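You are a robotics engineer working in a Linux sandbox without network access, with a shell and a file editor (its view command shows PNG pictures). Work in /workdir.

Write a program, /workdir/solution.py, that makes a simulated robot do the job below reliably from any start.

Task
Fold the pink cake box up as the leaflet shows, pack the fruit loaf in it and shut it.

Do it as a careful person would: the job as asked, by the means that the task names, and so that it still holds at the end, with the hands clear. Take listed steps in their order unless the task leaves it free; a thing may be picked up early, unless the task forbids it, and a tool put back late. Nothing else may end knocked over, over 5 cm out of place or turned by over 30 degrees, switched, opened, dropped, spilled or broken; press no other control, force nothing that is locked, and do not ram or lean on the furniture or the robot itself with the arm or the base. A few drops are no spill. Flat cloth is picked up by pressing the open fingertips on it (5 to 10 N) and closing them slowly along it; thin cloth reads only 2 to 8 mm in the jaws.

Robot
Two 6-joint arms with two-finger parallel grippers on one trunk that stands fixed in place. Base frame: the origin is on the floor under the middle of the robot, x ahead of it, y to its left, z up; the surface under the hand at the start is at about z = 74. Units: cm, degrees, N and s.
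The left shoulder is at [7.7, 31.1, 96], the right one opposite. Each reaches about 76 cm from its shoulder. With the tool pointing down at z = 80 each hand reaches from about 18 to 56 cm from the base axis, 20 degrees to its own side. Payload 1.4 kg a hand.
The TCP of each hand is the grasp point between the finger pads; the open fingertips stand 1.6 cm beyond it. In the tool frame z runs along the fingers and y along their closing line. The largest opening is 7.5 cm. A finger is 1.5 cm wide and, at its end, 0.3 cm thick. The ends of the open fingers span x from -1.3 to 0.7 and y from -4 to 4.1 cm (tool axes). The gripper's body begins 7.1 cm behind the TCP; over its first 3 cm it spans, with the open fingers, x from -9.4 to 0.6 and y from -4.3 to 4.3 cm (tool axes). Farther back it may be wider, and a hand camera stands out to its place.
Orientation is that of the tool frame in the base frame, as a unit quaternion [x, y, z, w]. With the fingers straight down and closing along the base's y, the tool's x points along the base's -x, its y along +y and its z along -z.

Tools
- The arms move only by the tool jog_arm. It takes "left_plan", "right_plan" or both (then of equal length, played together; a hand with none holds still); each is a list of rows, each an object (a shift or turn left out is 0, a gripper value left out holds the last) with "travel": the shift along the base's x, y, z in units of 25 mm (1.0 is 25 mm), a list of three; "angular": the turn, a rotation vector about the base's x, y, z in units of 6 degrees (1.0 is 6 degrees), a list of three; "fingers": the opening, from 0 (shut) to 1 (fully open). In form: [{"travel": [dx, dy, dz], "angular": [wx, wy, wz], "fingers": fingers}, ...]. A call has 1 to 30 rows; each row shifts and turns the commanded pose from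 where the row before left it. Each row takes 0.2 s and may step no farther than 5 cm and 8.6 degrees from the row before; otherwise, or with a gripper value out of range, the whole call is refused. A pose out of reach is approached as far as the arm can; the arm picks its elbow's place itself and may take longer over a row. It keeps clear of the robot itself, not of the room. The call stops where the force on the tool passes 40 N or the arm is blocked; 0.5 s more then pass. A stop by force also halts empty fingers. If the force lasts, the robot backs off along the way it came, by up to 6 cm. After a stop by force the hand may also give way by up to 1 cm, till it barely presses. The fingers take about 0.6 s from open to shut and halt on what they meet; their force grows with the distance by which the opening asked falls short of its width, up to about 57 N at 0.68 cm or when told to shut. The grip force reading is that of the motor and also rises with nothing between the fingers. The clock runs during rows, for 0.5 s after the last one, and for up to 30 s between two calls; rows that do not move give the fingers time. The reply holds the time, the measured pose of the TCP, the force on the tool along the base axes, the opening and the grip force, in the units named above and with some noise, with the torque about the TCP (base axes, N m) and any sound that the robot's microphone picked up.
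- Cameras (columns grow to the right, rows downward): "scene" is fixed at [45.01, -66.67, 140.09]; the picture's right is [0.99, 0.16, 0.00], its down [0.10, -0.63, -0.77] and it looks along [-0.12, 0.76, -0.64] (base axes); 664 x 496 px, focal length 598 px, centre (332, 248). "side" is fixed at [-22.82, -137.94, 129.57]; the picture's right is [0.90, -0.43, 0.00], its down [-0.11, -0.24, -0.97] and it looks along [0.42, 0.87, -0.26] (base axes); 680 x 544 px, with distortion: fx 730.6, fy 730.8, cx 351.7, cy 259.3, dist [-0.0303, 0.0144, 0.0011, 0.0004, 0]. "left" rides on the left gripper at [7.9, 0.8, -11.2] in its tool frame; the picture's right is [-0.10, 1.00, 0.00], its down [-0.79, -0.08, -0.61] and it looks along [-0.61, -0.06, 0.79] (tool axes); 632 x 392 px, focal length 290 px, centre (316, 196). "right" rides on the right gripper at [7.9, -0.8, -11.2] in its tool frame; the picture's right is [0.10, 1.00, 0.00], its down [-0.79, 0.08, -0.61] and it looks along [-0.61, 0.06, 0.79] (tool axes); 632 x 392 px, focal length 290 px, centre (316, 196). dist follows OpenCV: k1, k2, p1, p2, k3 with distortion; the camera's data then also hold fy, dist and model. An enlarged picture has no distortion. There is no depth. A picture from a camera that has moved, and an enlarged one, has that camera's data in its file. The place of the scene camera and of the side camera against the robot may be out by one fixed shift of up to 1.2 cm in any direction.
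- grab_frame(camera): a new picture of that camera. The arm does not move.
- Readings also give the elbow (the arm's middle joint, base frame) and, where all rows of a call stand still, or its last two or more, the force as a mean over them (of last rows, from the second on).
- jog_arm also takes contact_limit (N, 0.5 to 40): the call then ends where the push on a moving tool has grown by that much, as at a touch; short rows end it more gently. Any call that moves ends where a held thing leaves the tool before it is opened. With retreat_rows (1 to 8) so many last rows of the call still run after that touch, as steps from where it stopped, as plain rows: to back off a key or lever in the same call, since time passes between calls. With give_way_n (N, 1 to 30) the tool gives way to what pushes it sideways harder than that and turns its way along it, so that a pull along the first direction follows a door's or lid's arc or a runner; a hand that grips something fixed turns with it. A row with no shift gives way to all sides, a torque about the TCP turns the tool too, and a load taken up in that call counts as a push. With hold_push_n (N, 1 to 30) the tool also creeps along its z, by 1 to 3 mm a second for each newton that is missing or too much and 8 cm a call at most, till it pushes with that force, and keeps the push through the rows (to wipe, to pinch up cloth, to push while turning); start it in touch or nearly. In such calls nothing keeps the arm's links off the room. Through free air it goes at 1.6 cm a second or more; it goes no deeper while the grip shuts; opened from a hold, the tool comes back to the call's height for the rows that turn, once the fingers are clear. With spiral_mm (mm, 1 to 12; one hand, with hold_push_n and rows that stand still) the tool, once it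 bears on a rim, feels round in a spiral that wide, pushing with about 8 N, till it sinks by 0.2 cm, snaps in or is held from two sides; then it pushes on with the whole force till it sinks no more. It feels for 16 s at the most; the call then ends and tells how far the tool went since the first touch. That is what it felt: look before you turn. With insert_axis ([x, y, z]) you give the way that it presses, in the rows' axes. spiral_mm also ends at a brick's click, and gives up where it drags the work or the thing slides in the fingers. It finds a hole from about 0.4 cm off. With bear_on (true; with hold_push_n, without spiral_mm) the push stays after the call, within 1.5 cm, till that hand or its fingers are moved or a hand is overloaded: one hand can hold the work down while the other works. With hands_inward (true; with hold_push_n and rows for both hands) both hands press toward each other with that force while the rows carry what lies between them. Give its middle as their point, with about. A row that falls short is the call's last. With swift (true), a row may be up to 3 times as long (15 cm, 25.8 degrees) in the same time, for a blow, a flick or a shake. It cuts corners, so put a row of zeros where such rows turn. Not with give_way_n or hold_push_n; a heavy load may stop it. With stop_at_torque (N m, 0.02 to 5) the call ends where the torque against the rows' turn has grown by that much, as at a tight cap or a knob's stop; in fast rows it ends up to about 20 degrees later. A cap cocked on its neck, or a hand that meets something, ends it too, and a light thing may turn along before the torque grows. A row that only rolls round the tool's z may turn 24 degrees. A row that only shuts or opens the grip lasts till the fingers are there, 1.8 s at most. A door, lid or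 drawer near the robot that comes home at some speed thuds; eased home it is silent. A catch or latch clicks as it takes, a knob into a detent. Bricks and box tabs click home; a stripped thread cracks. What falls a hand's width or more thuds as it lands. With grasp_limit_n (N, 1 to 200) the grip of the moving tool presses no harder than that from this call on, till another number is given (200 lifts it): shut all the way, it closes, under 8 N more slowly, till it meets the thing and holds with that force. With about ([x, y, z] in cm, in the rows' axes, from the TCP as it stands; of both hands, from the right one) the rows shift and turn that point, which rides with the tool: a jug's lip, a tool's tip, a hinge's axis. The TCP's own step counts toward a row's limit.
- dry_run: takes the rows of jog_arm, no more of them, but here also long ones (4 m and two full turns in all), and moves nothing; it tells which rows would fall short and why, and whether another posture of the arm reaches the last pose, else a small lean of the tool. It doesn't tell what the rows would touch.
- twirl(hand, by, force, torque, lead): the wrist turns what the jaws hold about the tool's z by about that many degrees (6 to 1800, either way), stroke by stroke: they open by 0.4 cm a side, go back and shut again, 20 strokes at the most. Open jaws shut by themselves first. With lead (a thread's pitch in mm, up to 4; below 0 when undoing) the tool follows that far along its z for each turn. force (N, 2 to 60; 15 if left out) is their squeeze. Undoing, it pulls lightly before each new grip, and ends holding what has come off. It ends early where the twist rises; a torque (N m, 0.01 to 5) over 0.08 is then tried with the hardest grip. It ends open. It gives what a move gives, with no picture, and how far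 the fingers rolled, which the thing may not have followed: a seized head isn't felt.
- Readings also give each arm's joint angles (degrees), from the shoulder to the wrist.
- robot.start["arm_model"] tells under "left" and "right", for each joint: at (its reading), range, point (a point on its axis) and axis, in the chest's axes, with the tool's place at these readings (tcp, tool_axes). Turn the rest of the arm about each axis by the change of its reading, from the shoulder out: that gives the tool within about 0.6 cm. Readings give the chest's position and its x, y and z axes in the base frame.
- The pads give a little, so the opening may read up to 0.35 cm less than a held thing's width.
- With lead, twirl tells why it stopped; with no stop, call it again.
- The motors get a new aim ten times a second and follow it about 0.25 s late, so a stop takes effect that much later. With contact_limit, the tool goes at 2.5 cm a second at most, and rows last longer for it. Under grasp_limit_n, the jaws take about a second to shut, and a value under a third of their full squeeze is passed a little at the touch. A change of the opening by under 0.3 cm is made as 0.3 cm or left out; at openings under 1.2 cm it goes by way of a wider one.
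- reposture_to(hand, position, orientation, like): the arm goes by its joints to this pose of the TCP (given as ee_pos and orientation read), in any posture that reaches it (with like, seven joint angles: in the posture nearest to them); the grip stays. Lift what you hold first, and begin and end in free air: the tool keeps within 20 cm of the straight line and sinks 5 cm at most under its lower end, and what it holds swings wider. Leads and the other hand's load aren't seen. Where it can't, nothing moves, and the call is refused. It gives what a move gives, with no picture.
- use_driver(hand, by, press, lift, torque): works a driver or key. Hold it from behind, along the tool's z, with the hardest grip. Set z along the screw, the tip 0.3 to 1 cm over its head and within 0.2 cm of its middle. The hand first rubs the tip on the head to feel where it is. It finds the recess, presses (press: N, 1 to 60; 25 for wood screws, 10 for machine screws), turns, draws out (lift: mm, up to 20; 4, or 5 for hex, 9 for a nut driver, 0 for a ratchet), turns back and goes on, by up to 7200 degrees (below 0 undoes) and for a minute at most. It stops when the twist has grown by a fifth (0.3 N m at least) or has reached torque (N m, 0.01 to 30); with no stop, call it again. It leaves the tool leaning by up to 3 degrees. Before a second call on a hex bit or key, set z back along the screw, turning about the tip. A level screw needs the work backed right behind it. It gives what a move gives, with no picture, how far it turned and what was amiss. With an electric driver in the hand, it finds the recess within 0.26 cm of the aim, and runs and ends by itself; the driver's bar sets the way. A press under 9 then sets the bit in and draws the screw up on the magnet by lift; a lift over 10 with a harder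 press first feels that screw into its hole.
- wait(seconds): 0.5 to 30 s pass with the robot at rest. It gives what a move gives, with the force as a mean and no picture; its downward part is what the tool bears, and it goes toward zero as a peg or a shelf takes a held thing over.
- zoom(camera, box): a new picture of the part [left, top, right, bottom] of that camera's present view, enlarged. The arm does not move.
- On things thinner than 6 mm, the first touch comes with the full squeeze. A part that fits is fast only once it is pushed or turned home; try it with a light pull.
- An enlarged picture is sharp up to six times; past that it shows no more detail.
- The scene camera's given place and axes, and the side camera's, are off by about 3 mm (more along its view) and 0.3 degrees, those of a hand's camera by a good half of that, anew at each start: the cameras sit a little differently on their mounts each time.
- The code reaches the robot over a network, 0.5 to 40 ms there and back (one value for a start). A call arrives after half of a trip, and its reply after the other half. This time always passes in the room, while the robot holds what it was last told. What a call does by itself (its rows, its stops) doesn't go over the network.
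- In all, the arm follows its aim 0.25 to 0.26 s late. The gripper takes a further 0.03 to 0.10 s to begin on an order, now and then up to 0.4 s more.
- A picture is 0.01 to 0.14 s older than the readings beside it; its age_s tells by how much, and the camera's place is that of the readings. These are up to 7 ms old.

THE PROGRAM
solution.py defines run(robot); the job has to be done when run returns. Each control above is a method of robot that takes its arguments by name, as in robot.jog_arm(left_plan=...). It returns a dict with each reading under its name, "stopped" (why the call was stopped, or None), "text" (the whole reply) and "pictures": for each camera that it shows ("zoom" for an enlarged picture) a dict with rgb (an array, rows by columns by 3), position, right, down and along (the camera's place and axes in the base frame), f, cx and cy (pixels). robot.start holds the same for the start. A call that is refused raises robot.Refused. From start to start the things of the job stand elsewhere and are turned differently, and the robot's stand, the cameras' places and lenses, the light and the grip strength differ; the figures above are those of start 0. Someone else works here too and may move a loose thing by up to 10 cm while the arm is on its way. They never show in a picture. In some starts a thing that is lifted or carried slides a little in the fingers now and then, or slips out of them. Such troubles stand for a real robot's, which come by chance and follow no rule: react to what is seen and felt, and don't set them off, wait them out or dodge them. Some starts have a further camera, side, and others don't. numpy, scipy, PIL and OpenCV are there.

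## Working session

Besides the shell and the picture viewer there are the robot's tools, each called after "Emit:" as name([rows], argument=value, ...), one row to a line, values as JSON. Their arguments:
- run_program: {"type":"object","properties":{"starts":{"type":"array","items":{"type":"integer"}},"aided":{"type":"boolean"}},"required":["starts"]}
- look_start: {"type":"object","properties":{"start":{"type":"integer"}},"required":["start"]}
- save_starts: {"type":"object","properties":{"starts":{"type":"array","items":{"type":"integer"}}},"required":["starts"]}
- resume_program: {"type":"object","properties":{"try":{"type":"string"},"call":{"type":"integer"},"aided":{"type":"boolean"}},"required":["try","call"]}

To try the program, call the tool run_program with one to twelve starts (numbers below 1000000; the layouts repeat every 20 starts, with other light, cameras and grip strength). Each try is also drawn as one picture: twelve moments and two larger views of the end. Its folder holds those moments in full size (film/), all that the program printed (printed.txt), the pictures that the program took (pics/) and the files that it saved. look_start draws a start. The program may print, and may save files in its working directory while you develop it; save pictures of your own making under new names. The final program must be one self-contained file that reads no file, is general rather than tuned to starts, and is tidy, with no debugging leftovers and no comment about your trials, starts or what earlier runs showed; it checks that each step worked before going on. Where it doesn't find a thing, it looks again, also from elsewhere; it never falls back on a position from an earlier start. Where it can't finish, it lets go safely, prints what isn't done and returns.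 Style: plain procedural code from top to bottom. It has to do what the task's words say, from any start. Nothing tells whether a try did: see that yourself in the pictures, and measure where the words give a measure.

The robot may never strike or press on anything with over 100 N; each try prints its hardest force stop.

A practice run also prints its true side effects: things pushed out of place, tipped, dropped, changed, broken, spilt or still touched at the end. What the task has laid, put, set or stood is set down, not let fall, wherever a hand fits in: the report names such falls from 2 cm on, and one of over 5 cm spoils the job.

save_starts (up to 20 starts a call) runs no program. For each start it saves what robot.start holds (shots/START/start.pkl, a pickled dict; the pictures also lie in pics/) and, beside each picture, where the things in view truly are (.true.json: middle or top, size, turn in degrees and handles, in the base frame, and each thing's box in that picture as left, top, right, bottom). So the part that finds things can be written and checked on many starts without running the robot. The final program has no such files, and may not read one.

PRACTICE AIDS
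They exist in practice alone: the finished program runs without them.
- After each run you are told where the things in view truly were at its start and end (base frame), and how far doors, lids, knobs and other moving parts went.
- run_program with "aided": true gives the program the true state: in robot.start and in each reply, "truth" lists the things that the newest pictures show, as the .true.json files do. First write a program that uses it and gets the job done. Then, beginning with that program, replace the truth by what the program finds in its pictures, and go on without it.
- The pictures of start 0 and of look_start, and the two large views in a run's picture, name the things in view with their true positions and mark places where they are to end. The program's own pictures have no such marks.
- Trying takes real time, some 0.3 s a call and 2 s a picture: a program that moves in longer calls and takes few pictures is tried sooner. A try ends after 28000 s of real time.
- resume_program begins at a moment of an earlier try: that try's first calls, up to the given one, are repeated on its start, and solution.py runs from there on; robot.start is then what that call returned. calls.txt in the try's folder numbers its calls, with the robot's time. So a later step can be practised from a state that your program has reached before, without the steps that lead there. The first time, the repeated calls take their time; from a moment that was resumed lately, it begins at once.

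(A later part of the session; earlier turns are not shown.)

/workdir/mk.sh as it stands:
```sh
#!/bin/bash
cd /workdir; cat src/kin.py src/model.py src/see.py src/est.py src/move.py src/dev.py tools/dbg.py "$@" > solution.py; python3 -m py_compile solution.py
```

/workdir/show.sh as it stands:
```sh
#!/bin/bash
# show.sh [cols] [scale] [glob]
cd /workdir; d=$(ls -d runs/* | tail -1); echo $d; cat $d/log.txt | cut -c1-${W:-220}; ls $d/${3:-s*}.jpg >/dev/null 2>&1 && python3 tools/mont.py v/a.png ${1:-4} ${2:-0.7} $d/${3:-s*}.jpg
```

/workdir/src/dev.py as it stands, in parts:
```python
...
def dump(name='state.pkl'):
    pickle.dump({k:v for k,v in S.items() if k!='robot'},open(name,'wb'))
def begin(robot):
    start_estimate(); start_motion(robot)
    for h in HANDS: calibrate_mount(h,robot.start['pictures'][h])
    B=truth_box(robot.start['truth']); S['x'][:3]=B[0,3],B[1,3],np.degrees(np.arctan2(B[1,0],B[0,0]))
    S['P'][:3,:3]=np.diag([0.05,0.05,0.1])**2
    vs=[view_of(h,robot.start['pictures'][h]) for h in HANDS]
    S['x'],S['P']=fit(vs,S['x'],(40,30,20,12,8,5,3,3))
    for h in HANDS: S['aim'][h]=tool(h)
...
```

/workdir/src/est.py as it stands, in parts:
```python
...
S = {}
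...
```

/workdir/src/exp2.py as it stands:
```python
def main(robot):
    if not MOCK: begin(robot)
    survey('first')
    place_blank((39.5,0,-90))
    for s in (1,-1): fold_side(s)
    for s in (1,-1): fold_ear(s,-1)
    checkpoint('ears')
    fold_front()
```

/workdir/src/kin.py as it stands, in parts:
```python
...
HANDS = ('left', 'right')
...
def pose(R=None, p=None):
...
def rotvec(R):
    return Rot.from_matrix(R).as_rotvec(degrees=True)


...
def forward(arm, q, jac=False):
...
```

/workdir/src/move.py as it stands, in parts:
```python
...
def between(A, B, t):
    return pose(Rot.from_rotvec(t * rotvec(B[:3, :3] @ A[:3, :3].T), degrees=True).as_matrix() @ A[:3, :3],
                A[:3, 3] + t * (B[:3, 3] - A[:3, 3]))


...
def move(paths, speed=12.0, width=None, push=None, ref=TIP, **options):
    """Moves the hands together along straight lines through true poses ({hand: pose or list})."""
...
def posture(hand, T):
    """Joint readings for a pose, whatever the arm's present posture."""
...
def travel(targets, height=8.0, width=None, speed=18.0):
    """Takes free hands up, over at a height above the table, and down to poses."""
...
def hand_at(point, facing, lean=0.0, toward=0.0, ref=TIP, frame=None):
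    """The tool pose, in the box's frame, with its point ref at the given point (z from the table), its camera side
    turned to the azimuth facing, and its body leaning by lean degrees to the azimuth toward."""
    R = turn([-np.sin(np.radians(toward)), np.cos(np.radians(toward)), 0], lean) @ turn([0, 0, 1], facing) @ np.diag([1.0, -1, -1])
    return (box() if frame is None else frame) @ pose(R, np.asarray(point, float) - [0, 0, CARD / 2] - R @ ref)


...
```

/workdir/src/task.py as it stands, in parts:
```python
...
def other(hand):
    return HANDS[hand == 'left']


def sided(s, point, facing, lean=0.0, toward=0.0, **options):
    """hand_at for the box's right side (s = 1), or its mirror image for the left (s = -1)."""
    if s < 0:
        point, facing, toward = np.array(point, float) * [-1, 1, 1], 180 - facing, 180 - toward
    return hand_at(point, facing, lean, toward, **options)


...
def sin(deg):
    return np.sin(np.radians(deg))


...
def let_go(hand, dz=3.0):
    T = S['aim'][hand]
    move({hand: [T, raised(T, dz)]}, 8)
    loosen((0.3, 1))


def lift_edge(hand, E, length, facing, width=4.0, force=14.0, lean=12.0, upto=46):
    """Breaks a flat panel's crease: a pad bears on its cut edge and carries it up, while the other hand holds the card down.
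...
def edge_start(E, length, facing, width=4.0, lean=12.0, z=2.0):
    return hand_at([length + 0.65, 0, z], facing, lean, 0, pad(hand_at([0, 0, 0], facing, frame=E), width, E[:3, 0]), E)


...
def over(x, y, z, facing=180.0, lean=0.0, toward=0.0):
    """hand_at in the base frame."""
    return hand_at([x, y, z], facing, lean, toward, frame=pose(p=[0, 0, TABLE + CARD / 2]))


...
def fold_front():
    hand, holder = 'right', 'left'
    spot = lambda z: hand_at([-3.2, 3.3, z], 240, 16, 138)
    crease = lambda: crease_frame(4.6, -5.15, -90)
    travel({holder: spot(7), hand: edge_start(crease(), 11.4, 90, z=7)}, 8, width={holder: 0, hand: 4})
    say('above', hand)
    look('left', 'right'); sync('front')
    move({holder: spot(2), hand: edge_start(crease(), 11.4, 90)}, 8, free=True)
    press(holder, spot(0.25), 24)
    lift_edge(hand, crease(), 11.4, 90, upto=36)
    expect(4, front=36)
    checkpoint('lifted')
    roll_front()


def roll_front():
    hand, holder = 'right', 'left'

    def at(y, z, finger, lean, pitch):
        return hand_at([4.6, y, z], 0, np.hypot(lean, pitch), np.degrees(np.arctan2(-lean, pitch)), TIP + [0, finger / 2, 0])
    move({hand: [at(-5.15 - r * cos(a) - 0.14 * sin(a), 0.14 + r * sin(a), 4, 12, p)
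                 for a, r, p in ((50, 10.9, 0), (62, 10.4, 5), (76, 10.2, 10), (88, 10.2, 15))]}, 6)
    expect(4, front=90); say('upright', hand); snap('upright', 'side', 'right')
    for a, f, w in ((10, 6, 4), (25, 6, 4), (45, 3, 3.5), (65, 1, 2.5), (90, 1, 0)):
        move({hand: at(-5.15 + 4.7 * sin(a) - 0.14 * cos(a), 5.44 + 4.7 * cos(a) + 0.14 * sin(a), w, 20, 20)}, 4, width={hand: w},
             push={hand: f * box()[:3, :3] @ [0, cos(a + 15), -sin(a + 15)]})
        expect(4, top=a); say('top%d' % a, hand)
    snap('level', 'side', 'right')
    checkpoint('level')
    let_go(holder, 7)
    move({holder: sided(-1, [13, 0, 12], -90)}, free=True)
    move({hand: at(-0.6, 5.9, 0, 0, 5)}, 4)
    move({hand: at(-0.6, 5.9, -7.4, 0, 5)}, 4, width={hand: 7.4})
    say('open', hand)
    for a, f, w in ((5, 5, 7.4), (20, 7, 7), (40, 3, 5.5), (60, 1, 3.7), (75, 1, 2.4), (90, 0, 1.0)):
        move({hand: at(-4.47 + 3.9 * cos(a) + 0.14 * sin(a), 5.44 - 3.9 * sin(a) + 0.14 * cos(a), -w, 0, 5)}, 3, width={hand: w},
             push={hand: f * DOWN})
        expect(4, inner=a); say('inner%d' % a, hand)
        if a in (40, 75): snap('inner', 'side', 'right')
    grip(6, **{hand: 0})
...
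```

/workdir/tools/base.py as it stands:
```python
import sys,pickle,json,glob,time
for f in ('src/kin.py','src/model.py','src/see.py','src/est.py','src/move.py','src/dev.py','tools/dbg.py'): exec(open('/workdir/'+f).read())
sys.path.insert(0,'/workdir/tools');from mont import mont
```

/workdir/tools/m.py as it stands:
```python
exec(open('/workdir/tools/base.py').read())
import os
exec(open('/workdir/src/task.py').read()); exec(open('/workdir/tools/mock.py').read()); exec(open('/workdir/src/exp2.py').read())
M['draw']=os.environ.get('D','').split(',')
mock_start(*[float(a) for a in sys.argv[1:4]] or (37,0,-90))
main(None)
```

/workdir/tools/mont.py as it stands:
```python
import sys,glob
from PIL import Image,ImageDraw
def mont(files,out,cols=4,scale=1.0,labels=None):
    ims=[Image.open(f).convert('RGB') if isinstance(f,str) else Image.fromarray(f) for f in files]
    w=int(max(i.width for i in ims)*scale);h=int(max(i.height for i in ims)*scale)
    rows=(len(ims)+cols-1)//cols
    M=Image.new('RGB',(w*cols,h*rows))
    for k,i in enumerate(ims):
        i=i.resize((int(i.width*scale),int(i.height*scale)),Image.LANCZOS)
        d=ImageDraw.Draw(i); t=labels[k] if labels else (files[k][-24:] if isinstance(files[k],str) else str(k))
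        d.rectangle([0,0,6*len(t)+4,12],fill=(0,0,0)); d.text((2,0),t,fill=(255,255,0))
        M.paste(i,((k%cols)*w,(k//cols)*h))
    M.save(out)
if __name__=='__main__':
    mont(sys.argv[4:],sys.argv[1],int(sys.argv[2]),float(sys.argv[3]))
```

```bash
cd /workdir; python3 - <<'EOF'
s=open('/workdir/src/task.py').read()
s=s.replace("edge_start(crease(), 11.4, 90, z=7)}, 8, width={holder: 0, hand: 4})","edge_start(crease(), 11.4, 90, 5, 9, 7)}, 8, width={holder: 0, hand: 5})")
s=s.replace("edge_start(crease(), 11.4, 90)}","edge_start(crease(), 11.4, 90, 5, 9)}").replace("lift_edge(hand, crease(), 11.4, 90, upto=36)","lift_edge(hand, crease(), 11.4, 90, 5, lean=9, upto=36)")
s=s.replace("0.14 + r * sin(a), 4, 12, p)","0.14 + r * sin(a), 5, 12, p)").replace("((10, 6, 4), (25, 6, 4),","((10, 6, 5), (25, 6, 4),")
s=s.replace("""    let_go(holder, 7)
    move({holder: sided(-1, [13, 0, 12], -90)}, free=True)
""","""    let_go(holder, 1)
    move({holder: [hand_at([-3.7, 4.3, 7], 240, 16, 138), hand_at([-14, 3, 10], 260)]}, free=True)
""")
open('/workdir/src/task.py','w').write(s)
EOF
python3 tools/m.py 37.4 1.9 -100 | grep -E ";|Fail"; ./mk.sh src/task.py src/exp2.py
```

```text
up           t32 Chands 3.5 rail/f+1; | lf+1/base -0.1
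above        t196 ped 2.8 r; | 
down         t203 ped 2.8 r; | lf+1/base -0.1
in           t204 ped 3.0 r; | lf+1/base -0.1, rf+1/inner -0.0
up           t210 Carms 3.3 lfore/hand; | lf+1/base -0.1
upright      t214 Carms 3.1 lfore/hand; | lf+1/base -0.1
top10        t215 Carms 2.8 lfore/hand; | lf+1/base -0.1, rf+1/inner -0.1
top25        t216 Carms 3.0 lfore/hand; | lf+1/base -0.1, rf+1/inner -0.1
top45        t217 Carms 3.3 lfore/hand; | lf+1/base -0.1, rf+1/inner -0.1
open         t228 hands 2.1 rail/rail; Chands 3.0 rail/u-1; | rf-1/inner 0.3
```

Emit:
run_program(starts=[17], aided=true)

```text
start 17: the program ran to its end; ended at 221 s after 111 calls; force stops 0; side effects: cake box is still touched; cake box inner is still touched; picture: runs/029_start17/film.png
truly, at the start (base frame, cm): pink cake box middle [37.4, 1.9, 74.1], turned -100.0 degrees; fruit loaf middle [40.1, -21.6, 75.5], turned -105.0 degrees; pink cake box inside top [37.5, 1.9, 74.3], turned -100.0 degrees; pink cake box right side middle [35.6, -8.2, 74.1], turned to -0.0 degrees (shut 90.0, open 0.0); pink cake box right back ear middle [43.2, -9.6, 74.1], turned to 0.0 degrees (shut 90.0, open 0.0); pink cake box right front ear middle [27.9, -6.8, 74.1], turned to -0.0 degrees (shut 90.0, open 0.0); pink cake box right lid wing middle [50.9, -9.6, 74.1], turned to 0.0 degrees (shut 90.0, open 0.0); cake box leaflet middle [65.9, 44.6, 87.3], turned -92.0 degrees; pink cake box back wall middle [45.1, 0.5, 74.1], turned to -0.0 degrees (shut 90.0, open 0.0); pink cake box front wall middle [29.7, 3.3, 74.1], turned to -0.0 degrees (shut 90.0, open 0.0); pink cake box lid middle [52.3, -0.7, 74.1], turned to -0.0 degrees (shut 90.0, open 0.0); pink cake box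 wall top middle [26.7, 3.8, 74.1], turned to -0.0 degrees (shut 90.0, open 0.0); pink cake box inner wall middle [23.8, 4.4, 74.1], turned to -0.0 degrees (shut 90.0, open 0.0); pink cake box lid flap middle [59.0, -1.9, 74.1], turned to -0.0 degrees (shut 90.0, open 0.0); pink cake box left front ear middle [31.6, 13.4, 74.1], turned to -0.0 degrees (shut 90.0, open 0.0); pink cake box left side middle [39.2, 12.1, 74.1], turned to -0.0 degrees (shut 90.0, open 0.0)
truly, at the end (base frame, cm): pink cake box middle [39.7, 0.1, 74.1], turned -90.0 degrees; fruit loaf middle [33.1, -22.4, 75.5], turned -104.0 degrees; pink cake box inside top [39.9, 0.1, 74.3], turned -90.0 degrees; pink cake box inner wall middle [26.0, 0.1, 74.2], turned to 0.0 degrees (shut 90.0, open 0.0); pink cake box left side middle [39.8, 8.0, 76.8], turned to 85.0 degrees (shut 90.0, open 0.0); pink cake box wall top middle [28.9, 0.1, 74.2], turned to 0.0 degrees (shut 90.0, open 0.0); pink cake box left back ear middle [47.5, 8.0, 76.8], turned to -1.7 degrees (shut 90.0, open 0.0); pink cake box back wall middle [47.6, 0.1, 74.1], turned to 0.0 degrees (shut 90.0, open 0.0); pink cake box front wall middle [31.9, 0.1, 74.2], turned to 0.0 degrees (shut 90.0, open 0.0); pink cake box left front ear middle [34.9, 5.1, 77.0], turned to 88.7 degrees (shut 90.0, open 0.0); pink cake box right front ear middle [34.8, -4.9, 77.0], turned to 88.5 degrees (shut 90.0, open 0.0); pink cake box lid middle [54.9, 0.0, 74.2], turned to 0.0 degrees (shut 90.0, open 0.0); pink cake box right side middle [39.7, -7.8, 76.8], turned to 85.1 degrees (shut 90.0, open 0.0); pink cake box right back ear middle [47.4, -8.1, 76.8], turned to -5.2 degrees (shut 90.0, open 0.0); pink cake box left lid wing middle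 [55.1, 9.0, 74.2], turned to 0.0 degrees (shut 90.0, open 0.0); pink cake box right lid wing middle [55.1, -9.0, 74.2], turned to 0.0 degrees (shut 90.0, open 0.0)
truly, parts that move: pink cake box right side turns from 90 (shut) to 0 (open) degrees: -0 at the start, -0 to 142.3 on the way, 85.1 at the end; pink cake box right back ear turns from 90 (shut) to 0 (open) degrees: 0 at the start, -17 to 0 on the way, -5.2 at the end; pink cake box right front ear turns from 90 (shut) to 0 (open) degrees: -0 at the start, -17 to 149.4 on the way, 88.5 at the end; pink cake box right lid wing turns from 90 (shut) to 0 (open) degrees: 0 at the start, 0 to 0 on the way, 0 at the end; pink cake box back wall turns from 90 (shut) to 0 (open) degrees: -0 at the start, -0 to 1 on the way, 0 at the end; pink cake box front wall turns from 90 (shut) to 0 (open) degrees: -0 at the start, -0 to -0 on the way, 0 at the end; pink cake box lid turns from 90 (shut) to 0 (open) degrees: -0 at the start, -0 to -0 on the way, 0 at the end; pink cake box wall top turns from 90 (shut) to 0 (open) degrees: -0 at the start, -0 to 0.1 on the way, 0 at the end
```

```bash
cd /workdir; W=230 ./show.sh 4 0.65 | sed -E 's/bear[LR] -?[0-9]+ //g' | grep -vE '^(round|above|down|off|gripped)'
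```

```text
runs/029_start17
  est first: box [-0.01  0.04 -0.13] 
  est slid: box [0.17 0.03 0.  ] 
  est hover: box [ 0.09 -0.02 -0.06] 
in t30  | box [39.7, 0.0, 74.1] -90.0 tilt 0 | r tip [10.33 -1.99  0.58] off [-0.67  0.01  0.16] rot 2.0 F [16.91 -5.48  5.3 ] w 4.14
up t34 sideR 41 | box [39.7, 0.0, 74.1] -90.0 tilt 0 | r tip [ 9.25 -2.01  4.02] off [-0.2  -0.01 -0.28] rot 1.1 F [ 9.   -0.99  0.3 ] w 4.10
over t42 fearR -7 sideR 139 | box [39.7, 0.0, 74.1] -90.0 tilt 0 | r tip [ 5.16 -2.72  2.24] off [ 1.22 -0.22  0.6 ] rot 1.9 F [ 9.31 -5.59  9.2 ] w 0.00
sideR t68 fearR -5 sideR 85 | box [39.8, 0.1, 74.2] -90.0 tilt 0
  est sideR: box [-0.01  0.15  0.24] bearR -0/-5 fearR -0/-5
  est hover: box [-0.01  0.15  0.26] 
in t82 fearR -5 sideR 85 | box [39.8, 0.1, 74.1] -90.0 tilt 0 | l tip [-10.27  -2.23   0.56] off [ 0.72 -0.23  0.14] rot 1.9 F [-16.13  -7.03   4.  ] w 4.14
up t86 fearR -5 sideL 33 sideR 85 | box [39.8, 0.1, 74.1] -90.0 tilt 0 | l tip [-9.62 -2.07  3.44] off [-0.17 -0.07 -0.86] rot 0.3 F [-7.9   0.44 -1.5 ] w 4.10
over t94 fearL -7 fearR -5 sideL 138 sideR 85 | box [39.8, 0.1, 74.1] -90.0 tilt 0 | l tip [-5.36 -2.72  2.04] off [-1.42 -0.22  0.4 ] rot 2.4 F [-9.33 -6.76  9.1 ] w 0.00
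sideL t120 fearL -2 fearR -5 sideL 84 sideR 85 | box [39.8, 0.0, 74.2] -90.0 tilt 0
  est sideL: box [-0.02 -0.08  0.02] 
  est ear: box [0.02 0.01 0.2 ] 
turned t144 fearL -2 fearR 149 sideL 84 sideR 89 | box [39.7, 0.1, 74.1] -90.0 tilt 0 | r tip [ 5.95 -1.77  3.12] off [ 0.15 -0.15 -0.28] rot 1.0 F [ 2.19 -1.71  0.8 ] w 0.19
fearR t161 fearL -2 fearR 89 sideL 84 sideR 85 | box [39.7, 0.1, 74.2] -90.0 tilt 0
  est fearR: box [ 0.13 -0.19 -0.44] 
  est ear: box [ 0.11 -0.15 -0.5 ] 
turned t185 fearL 149 fearR 89 sideL 90 sideR 85 | box [39.7, 0.1, 74.2] -90.0 tilt 0 | l tip [-5.9  -1.8   3.13] off [-0.1  -0.19 -0.27] rot 0.9 F [-3.76 -4.13  0.8 ] w 0.19
fearL t202 fearL 89 fearR 89 sideL 85 sideR 85 | box [39.7, 0.1, 74.2] -90.0 tilt 0
  est fearL: box [0.07 0.43 0.02] fearL 97/89 sideL 79/85
CHECKPOINT ears call 100
  est front: box [0.02 0.3  0.  ] 
in t220 fearL 89 fearR 88 sideL 85 sideR 85 | box [39.7, 0.1, 74.1] -90.0 tilt 0 | r tip [  4.03 -13.56   0.51] off [-0.57  0.52  0.12] rot 1.6 F [  0.6 -15.6   7.5] w 5.12
le "solution.py", line 952, in fold_front
    lift_edge(hand, crease(), 11.4, 90, 5, lean=9, upto=36)
    ~~~~~~~~~^^^^^^^^^^^^^^^^^^^^^^^^^^^^^^^^^^^^^^^^^^^^^^
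  File "solution.py", line 812, in lift_edge
    move({hand: path}, 1.5, push={hand: forces}, ref=ref)
    ~~~~^^^^^^^^^^^^^^^^^^^^^^^^^^^^^^^^^^^^^^^^^^^^^^^^^
  File "solution.py", line 584, in move
    follow(goals, widths, strains, **options)
    ~~~~~~^^^^^^^^^^^^^^^^^^^^^^^^^^^^^^^^^^^
  File "solution.py", line 553, in follow
    send(commands, widths, **options)
    ~~~~^^^^^^^^^^^^^^^^^^^^^^^^^^^^^
  File "solution.py", line 709, in send
    _send(commands,widths,**o)
    ~~~~~^^^^^^^^^^^^^^^^^^^^^
  File "solution.py", line 532, in send
    raise Failed(trouble)
<run_path>.Failed: right hand out of reach, approached as far as the arm can: row 1 (row 1: the arm would meet the other arm; short by 1.8 cm and 1.0 degrees)
```

```bash
cd /workdir; cat > src/exp3.py <<'EOF'
def row(A,B): return {'travel':((B[:3,3]-A[:3,3])/2.5).tolist(),'angular':(rotvec(B[:3,:3]@A[:3,:3].T)/6).tolist()}
def main(robot):
    begin(robot)
    travel({'left':over(36,16,10),'right':over(36,-16,10)},width={'left':0,'right':0})
    cur={h:forward(S['arm'][h],S['command'][h]) for h in HANDS}
    A={'left':over(36,12,2),'right':over(36,-12,2)}; B={'left':over(36,2,2),'right':over(36,-2,2)}
    t=time.time()
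    r=robot.dry_run(**{h+'_plan':[row(cur[h],A[h]),row(A[h],B[h])] for h in HANDS})
    print({k:v for k,v in r.items() if k not in('pictures','truth')})
    r=robot.dry_run(**{h+'_plan':[row(cur[h],A[h])]+[row(A[h],between(A[h],B[h],0.05))]*20 for h in HANDS})
    print(r['text'],time.time()-t)
EOF
./mk.sh src/task.py src/exp3.py
```

```text
(no output)
```

Emit:
run_program(starts=[9])

```text
start 9: the program ran to its end; ended at 0 s after 0 calls; force stops 0; side effects: none; picture: runs/030_start9/film.png
truly, at the start (base frame, cm): pink cake box middle [38.6, 9.2, 74.1], turned 171.0 degrees; fruit loaf middle [41.7, -29.3, 75.5], turned -64.0 degrees; pink cake box inside top [38.5, 9.1, 74.3], turned 171.0 degrees; pink cake box right side middle [28.4, 10.8, 74.1], turned to -0.0 degrees (shut 90.0, open 0.0); pink cake box right back ear middle [27.2, 3.1, 74.1], turned to 0.0 degrees (shut 90.0, open 0.0); pink cake box right front ear middle [29.5, 18.5, 74.1], turned to -0.0 degrees (shut 90.0, open 0.0); pink cake box lid flap middle [35.2, -12.5, 74.1], turned to -0.0 degrees (shut 90.0, open 0.0); pink cake box right lid wing middle [27.3, -4.6, 74.1], turned to 0.0 degrees (shut 90.0, open 0.0); pink cake box back wall middle [37.4, 1.5, 74.1], turned to -0.0 degrees (shut 90.0, open 0.0); pink cake box front wall middle [39.7, 17.0, 74.1], turned to -0.0 degrees (shut 90.0, open 0.0); pink cake box lid middle [36.3, -5.7, 74.1], turned to -0.0 degrees (shut 90.0, open 0.0); pink cake box wall top middle [40.2, 19.9, 74.1], turned to -0.0 degrees (shut 90.0, open 0.0); pink cake box inner wall middle [40.6, 22.8, 74.1], turned to 0.0 degrees (shut 90.0, open 0.0); pink cake box left lid wing middle [45.1, -7.3, 74.1], turned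 to 0.0 degrees (shut 90.0, open 0.0); pink cake box left side middle [48.8, 7.7, 74.1], turned to -0.0 degrees (shut 90.0, open 0.0); pink cake box left back ear middle [47.6, 0.0, 74.1], turned to 0.0 degrees (shut 90.0, open 0.0)
truly, at the end (base frame, cm): pink cake box middle [38.6, 9.2, 74.1], turned 171.0 degrees; fruit loaf middle [41.7, -29.3, 75.5], turned -64.0 degrees; pink cake box inside top [38.5, 9.1, 74.3], turned 171.0 degrees; pink cake box right side middle [28.4, 10.8, 74.1], turned to -0.0 degrees (shut 90.0, open 0.0); pink cake box right back ear middle [27.2, 3.1, 74.1], turned to 0.0 degrees (shut 90.0, open 0.0); pink cake box right front ear middle [29.5, 18.5, 74.1], turned to -0.0 degrees (shut 90.0, open 0.0); pink cake box lid flap middle [35.2, -12.5, 74.1], turned to -0.0 degrees (shut 90.0, open 0.0); pink cake box right lid wing middle [27.3, -4.6, 74.1], turned to 0.0 degrees (shut 90.0, open 0.0); pink cake box back wall middle [37.4, 1.5, 74.1], turned to -0.0 degrees (shut 90.0, open 0.0); pink cake box front wall middle [39.7, 17.0, 74.1], turned to -0.0 degrees (shut 90.0, open 0.0); pink cake box lid middle [36.3, -5.7, 74.1], turned to -0.0 degrees (shut 90.0, open 0.0); pink cake box wall top middle [40.2, 19.9, 74.1], turned to -0.0 degrees (shut 90.0, open 0.0); pink cake box inner wall middle [40.6, 22.8, 74.1], turned to 0.0 degrees (shut 90.0, open 0.0); pink cake box left lid wing middle [45.1, -7.3, 74.1], turned to 0.0 degrees (shut 90.0, open 0.0); pink cake box left side middle [48.8, 7.7, 74.1], turned to -0.0 degrees (shut 90.0, open 0.0); pink cake box left back ear middle [47.6, 0.0, 74.1], turned to 0.0 degrees (shut 90.0, open 0.0)
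truly, parts that move: pink cake box right side turns from 90 (shut) to 0 (open) degrees: -0 at the start, -0 to -0 on the way, -0 at the end; pink cake box right back ear turns from 90 (shut) to 0 (open) degrees: 0 at the start, 0 to 0 on the way, 0 at the end; pink cake box right front ear turns from 90 (shut) to 0 (open) degrees: -0 at the start, -0 to -0 on the way, -0 at the end; pink cake box lid flap turns from 90 (shut) to 0 (open) degrees: -0 at the start, -0 to -0 on the way, -0 at the end; pink cake box right lid wing turns from 90 (shut) to 0 (open) degrees: 0 at the start, 0 to 0 on the way, 0 at the end; pink cake box back wall turns from 90 (shut) to 0 (open) degrees: -0 at the start, -0 to -0 on the way, -0 at the end; pink cake box front wall turns from 90 (shut) to 0 (open) degrees: -0 at the start, -0 to -0 on the way, -0 at the end; pink cake box lid turns from 90 (shut) to 0 (open) degrees: -0 at the start, -0 to -0 on the way, -0 at the end
```

Emit:
run_program(starts=[9], aided=true)

```text
start 9: the program ran to its end; ended at 3 s after 4 calls; force stops 0; side effects: none; picture: runs/031_start9/film.png
truly, at the start (base frame, cm): pink cake box middle [38.6, 9.2, 74.1], turned 171.0 degrees; fruit loaf middle [41.7, -29.3, 75.5], turned -64.0 degrees; pink cake box inside top [38.5, 9.1, 74.3], turned 171.0 degrees; pink cake box right side middle [28.4, 10.8, 74.1], turned to -0.0 degrees (shut 90.0, open 0.0); pink cake box right back ear middle [27.2, 3.1, 74.1], turned to 0.0 degrees (shut 90.0, open 0.0); pink cake box right front ear middle [29.5, 18.5, 74.1], turned to -0.0 degrees (shut 90.0, open 0.0); pink cake box lid flap middle [35.2, -12.5, 74.1], turned to -0.0 degrees (shut 90.0, open 0.0); pink cake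 box right lid wing middle [27.3, -4.6, 74.1], turned to 0.0 degrees (shut 90.0, open 0.0); pink cake box back wall middle [37.4, 1.5, 74.1], turned to -0.0 degrees (shut 90.0, open 0.0); pink cake box front wall middle [39.7, 17.0, 74.1], turned to -0.0 degrees (shut 90.0, open 0.0); pink cake box lid middle [36.3, -5.7, 74.1], turned to -0.0 degrees (shut 90.0, open 0.0); pink cake box wall top middle [40.2, 19.9, 74.1], turned to -0.0 degrees (shut 90.0, open 0.0); pink cake box inner wall middle [40.6, 22.8, 74.1], turned to 0.0 degrees (shut 90.0, open 0.0); pink cake box left lid wing middle [45.1, -7.3, 74.1], turned to 0.0 degrees (shut 90.0, open 0.0); pink cake box left side middle [48.8, 7.7, 74.1], turned to -0.0 degrees (shut 90.0, open 0.0); pink cake box left back ear middle [47.6, 0.0, 74.1], turned to 0.0 degrees (shut 90.0, open 0.0)
truly, at the end (base frame, cm): pink cake box middle [38.6, 9.2, 74.1], turned 171.0 degrees; fruit loaf middle [41.7, -29.3, 75.5], turned -64.0 degrees; pink cake box inside top [38.5, 9.1, 74.3], turned 171.0 degrees; pink cake box lid flap middle [35.2, -12.5, 74.1], turned to -0.0 degrees (shut 90.0, open 0.0); pink cake box front wall middle [39.7, 17.0, 74.1], turned to -0.0 degrees (shut 90.0, open 0.0); pink cake box wall top middle [40.2, 19.9, 74.1], turned to -0.0 degrees (shut 90.0, open 0.0); pink cake box right front ear middle [29.5, 18.5, 74.1], turned to -0.0 degrees (shut 90.0, open 0.0); pink cake box inner wall middle [40.6, 22.8, 74.1], turned to 0.0 degrees (shut 90.0, open 0.0); pink cake box right side middle [28.4, 10.8, 74.1], turned to -0.0 degrees (shut 90.0, open 0.0); pink cake box lid middle [36.3, -5.7, 74.1], turned to -0.0 degrees (shut 90.0, open 0.0); pink cake box left lid wing middle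 [45.1, -7.3, 74.1], turned to 0.0 degrees (shut 90.0, open 0.0); pink cake box left front ear middle [49.9, 15.3, 74.1], turned to -0.0 degrees (shut 90.0, open 0.0); pink cake box right lid wing middle [27.3, -4.6, 74.1], turned to 0.0 degrees (shut 90.0, open 0.0); pink cake box back wall middle [37.4, 1.5, 74.1], turned to -0.0 degrees (shut 90.0, open 0.0); pink cake box left side middle [48.8, 7.7, 74.1], turned to -0.0 degrees (shut 90.0, open 0.0); pink cake box right back ear middle [27.2, 3.1, 74.1], turned to 0.0 degrees (shut 90.0, open 0.0)
truly, parts that move: pink cake box right side turns from 90 (shut) to 0 (open) degrees: -0 at the start, -0 to -0 on the way, -0 at the end; pink cake box right back ear turns from 90 (shut) to 0 (open) degrees: 0 at the start, 0 to 0 on the way, 0 at the end; pink cake box right front ear turns from 90 (shut) to 0 (open) degrees: -0 at the start, -0 to -0 on the way, -0 at the end; pink cake box lid flap turns from 90 (shut) to 0 (open) degrees: -0 at the start, -0 to -0 on the way, -0 at the end; pink cake box right lid wing turns from 90 (shut) to 0 (open) degrees: 0 at the start, 0 to 0 on the way, 0 at the end; pink cake box back wall turns from 90 (shut) to 0 (open) degrees: -0 at the start, -0 to -0 on the way, -0 at the end; pink cake box front wall turns from 90 (shut) to 0 (open) degrees: -0 at the start, -0 to -0 on the way, -0 at the end; pink cake box lid turns from 90 (shut) to 0 (open) degrees: -0 at the start, -0 to -0 on the way, -0 at the end
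```

```bash
cd /workdir; W=2500 ./show.sh
```

```text
runs/031_start9
{'stopped': None, 'text': 'left hand would fall short: row 2 (row 2: the arm would meet the other arm; short by 6.1 cm and 0.0 degrees; another posture of the arm reaches the last pose)\nright hand would fall short: row 2 (row 2: the arm would meet the other arm; short by 4.2 cm and 0.0 degrees; another posture of the arm reaches the last pose)', 'left hand would fall short': 'row 2 (row 2: the arm would meet the other arm; short by 6.1 cm and 0.0 degrees; another posture of the arm reaches the last pose)', 'right hand would fall short': 'row 2 (row 2: the arm would meet the other arm; short by 4.2 cm and 0.0 degrees; another posture of the arm reaches the last pose)'}
every row is in reach 0.19314217567443848
```

```bash
cd /workdir; cat > src/exp3.py <<'EOF'
import re
def row(A,B): return {'travel':((B[:3,3]-A[:3,3])/2.5).tolist(),'angular':(rotvec(B[:3,:3]@A[:3,:3].T)/6).tolist()}
def main(robot):
    begin(robot)
    travel({'left':over(36,20,10),'right':over(36,-20,10)},width={'left':0,'right':0})
    cur={h:forward(S['arm'][h],S['command'][h]) for h in HANDS}
    A={'left':over(36,12,2),'right':over(36,-12,2)}; B={'left':over(36,2,2),'right':over(36,-2,2)}
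    for n in (2,5,10,14):
        r=robot.dry_run(**{h+'_plan':[row(cur[h],A[h])]+[row(A[h],between(A[h],B[h],1/n))]*n for h in HANDS}); print(n,r['text'][:330].replace('the arm would meet the other arm','M'))
    for y in (8,6,4,2,0):
        r=robot.dry_run(left_plan=[row(cur['left'],over(36,y,2)),{}],right_plan=[{},row(cur['right'],over(36,-20,2))]); 
        r=robot.dry_run(left_plan=[row(cur['left'],over(36,y,2)),{},{}],right_plan=[{},row(cur['right'],over(36,-20,2)),row(over(36,-20,2),over(36,y-4,2))]); print(y,r['text'][:200])
    rng=np.random.default_rng(0); D=[]
    def rand(h,p):
        while True:
            s=1 if h=='left' else -1
            T=over(*p,180+rng.uniform(-140,140),rng.uniform(0,35),rng.uniform(0,360)); out=pose(p=[0,s*16,0])@T
            if posture(h,T) is not None and posture(h,out) is not None: return T
    t=time.time()
    for i in range(500):
        c=np.array([rng.uniform(30,44),rng.uniform(-5,5),rng.uniform(1,8)])
        m=HANDS[i%2]; o=other(m); s=1 if m=='left' else -1
        T0=rand(o,c); T1=rand(m,c+[rng.uniform(-14,6),s*1,rng.uniform(-5,8)]); T1[2,3]=max(T1[2,3],76)
        far=pose(p=[0,s*24,0])@T1
        r=robot.dry_run(**{o+'_plan':[{},row(cur[o],T0),{}],m+'_plan':[row(cur[m],far),{},row(far,T1)]})
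        D.append((m,T0,far,T1,r['text']))
    pickle.dump((S['arm'],D),open('dry.pkl','wb')); print(time.time()-t)
EOF
./mk.sh src/task.py src/exp3.py
```

```text
(no output)
```

Emit:
resume_program(try="031_start9", call=0, aided=true)

```text
refused: call: 1 to 4 in that try
```

```bash
cd /workdir; W=2500 ./show.sh
```

```text
runs/031_start9
{'stopped': None, 'text': 'left hand would fall short: row 2 (row 2: the arm would meet the other arm; short by 6.1 cm and 0.0 degrees; another posture of the arm reaches the last pose)\nright hand would fall short: row 2 (row 2: the arm would meet the other arm; short by 4.2 cm and 0.0 degrees; another posture of the arm reaches the last pose)', 'left hand would fall short': 'row 2 (row 2: the arm would meet the other arm; short by 6.1 cm and 0.0 degrees; another posture of the arm reaches the last pose)', 'right hand would fall short': 'row 2 (row 2: the arm would meet the other arm; short by 4.2 cm and 0.0 degrees; another posture of the arm reaches the last pose)'}
every row is in reach 0.19314217567443848
```

Emit:
run_program(starts=[17], aided=true)

```text
start 17: the program ran to its end; ended at 37 s after 516 calls; force stops 0; side effects: none; picture: runs/032_start17/film.png
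truly, at the start (base frame, cm): pink cake box middle [37.4, 1.9, 74.1], turned -100.0 degrees; fruit loaf middle [40.1, -21.6, 75.5], turned -105.0 degrees; pink cake box inside top [37.5, 1.9, 74.3], turned -100.0 degrees; pink cake box right side middle [35.6, -8.2, 74.1], turned to -0.0 degrees (shut 90.0, open 0.0); pink cake box right back ear middle [43.2, -9.6, 74.1], turned to 0.0 degrees (shut 90.0, open 0.0); pink cake box right front ear middle [27.9, -6.8, 74.1], turned to -0.0 degrees (shut 90.0, open 0.0); pink cake box right lid wing middle [50.9, -9.6, 74.1], turned to 0.0 degrees (shut 90.0, open 0.0); cake box leaflet middle [65.9, 44.6, 87.3], turned -92.0 degrees; pink cake box back wall middle [45.1, 0.5, 74.1], turned to -0.0 degrees (shut 90.0, open 0.0); pink cake box front wall middle [29.7, 3.3, 74.1], turned to -0.0 degrees (shut 90.0, open 0.0); pink cake box lid middle [52.3, -0.7, 74.1], turned to -0.0 degrees (shut 90.0, open 0.0); pink cake box wall top middle [26.7, 3.8, 74.1], turned to -0.0 degrees (shut 90.0, open 0.0); pink cake box inner wall middle [23.8, 4.4, 74.1], turned to -0.0 degrees (shut 90.0, open 0.0); pink cake box lid flap middle [59.0, -1.9, 74.1], turned to -0.0 degrees (shut 90.0, open 0.0); pink cake box left front ear middle [31.6, 13.4, 74.1], turned to -0.0 degrees (shut 90.0, open 0.0); pink cake box left side middle [39.2, 12.1, 74.1], turned to -0.0 degrees (shut 90.0, open 0.0)
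truly, at the end (base frame, cm): pink cake box middle [37.4, 1.9, 74.1], turned -100.0 degrees; fruit loaf middle [40.1, -21.6, 75.5], turned -105.0 degrees; pink cake box inside top [37.5, 1.9, 74.3], turned -100.0 degrees; pink cake box left front ear middle [31.6, 13.4, 74.1], turned to -0.0 degrees (shut 90.0, open 0.0); pink cake box left side middle [39.2, 12.1, 74.1], turned to -0.0 degrees (shut 90.0, open 0.0); pink cake box right side middle [35.6, -8.2, 74.1], turned to -0.0 degrees (shut 90.0, open 0.0); pink cake box right back ear middle [43.2, -9.6, 74.1], turned to 0.0 degrees (shut 90.0, open 0.0); pink cake box left back ear middle [46.8, 10.7, 74.1], turned to 0.0 degrees (shut 90.0, open 0.0); pink cake box right front ear middle [27.9, -6.8, 74.1], turned to -0.0 degrees (shut 90.0, open 0.0); pink cake box front wall middle [29.7, 3.3, 74.1], turned to -0.0 degrees (shut 90.0, open 0.0); pink cake box wall top middle [26.7, 3.8, 74.1], turned to -0.0 degrees (shut 90.0, open 0.0); pink cake box right lid wing middle [50.9, -9.6, 74.1], turned to 0.0 degrees (shut 90.0, open 0.0); pink cake box inner wall middle [23.8, 4.4, 74.1], turned to -0.0 degrees (shut 90.0, open 0.0); pink cake box back wall middle [45.1, 0.5, 74.1], turned to -0.0 degrees (shut 90.0, open 0.0); pink cake box left lid wing middle [54.1, 8.1, 74.1], turned to 0.0 degrees (shut 90.0, open 0.0); pink cake box lid middle [52.3, -0.7, 74.1], turned to -0.0 degrees (shut 90.0, open 0.0)
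truly, parts that move: pink cake box right side turns from 90 (shut) to 0 (open) degrees: -0 at the start, -0 to -0 on the way, -0 at the end; pink cake box right back ear turns from 90 (shut) to 0 (open) degrees: 0 at the start, 0 to 0 on the way, 0 at the end; pink cake box right front ear turns from 90 (shut) to 0 (open) degrees: -0 at the start, -0 to -0 on the way, -0 at the end; pink cake box right lid wing turns from 90 (shut) to 0 (open) degrees: 0 at the start, 0 to 0 on the way, 0 at the end; pink cake box back wall turns from 90 (shut) to 0 (open) degrees: -0 at the start, -0 to -0 on the way, -0 at the end; pink cake box front wall turns from 90 (shut) to 0 (open) degrees: -0 at the start, -0 to -0 on the way, -0 at the end; pink cake box lid turns from 90 (shut) to 0 (open) degrees: -0 at the start, -0 to -0 on the way, -0 at the end; pink cake box wall top turns from 90 (shut) to 0 (open) degrees: -0 at the start, -0 to -0 on the way, -0 at the end
```

```bash
cd /workdir; W=400 ./show.sh
```

```text
runs/032_start17
2 left hand would fall short: row 2, 3 (row 2: M; short by 1.2 cm and 0.0 degrees; another posture of the arm reaches the last pose)
right hand would fall short: row 3 (row 3: M; short by 4.1 cm and 0.0 degrees; another posture of the arm reaches the last pose)
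5 left hand would fall short: row 4, 5 (row 4: M; short by 1.1 cm and 0.0 degrees; another posture of the arm reaches the last pose)
right hand would fall short: row 4, 5 (row 4: M; short by 2.0 cm and 0.0 degrees; another posture of the arm reaches the last pose)
10 left hand would fall short: row 7, 8 (row 7: M; short by 1.1 cm and 0.0 degrees; another posture of the arm reaches the last pose)
right hand would fall short: row 6, 7 (row 6: M; short by 1.0 cm and 0.0 degrees; another posture of the arm reaches the last pose)
14 every row is in reach
8 right hand would fall short: row 3 (row 3: the arm would meet the other arm; short by 11.3 cm and 0.0 degrees; another posture of the arm reaches the last pose)
6 right hand would fall short: row 3 (row 3: the arm would meet the other arm; short by 11.0 cm and 0.0 degrees; another posture of the arm reaches the last pose)
4 right hand would fall short: row 3 (row 3: the arm would meet the other arm; short by 10.8 cm and 0.0 degrees; another posture of the arm reaches the last pose)
2 right hand would fall short: row 3 (row 3: the arm would meet the other arm; short by 10.4 cm and 0.0 degrees; another posture of the arm reaches the last pose)
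0 right hand would fall short: row 3 (row 3: the arm would meet the other arm; short by 10.2 cm and 0.0 degrees; another posture of the arm reaches the last pose)
96.9083366394043
```

```bash
cd /workdir; ls; wc -l src/*.py tools/*.py
```

```text
__pycache__
mk.sh
pics
runs
shots
show.sh
solution.py
src
start0
tools
v
   75 src/dev.py
  181 src/est.py
   24 src/exp1.py
    8 src/exp2.py
   27 src/exp3.py
   77 src/kin.py
   93 src/model.py
  203 src/move.py
  103 src/see.py
  238 src/task.py
    3 tools/base.py
   18 tools/dbg.py
   10 tools/gap.py
    6 tools/m.py
  111 tools/mock.py
   15 tools/mont.py
   26 tools/opt.py
    7 tools/rect.py
 1225 total
```

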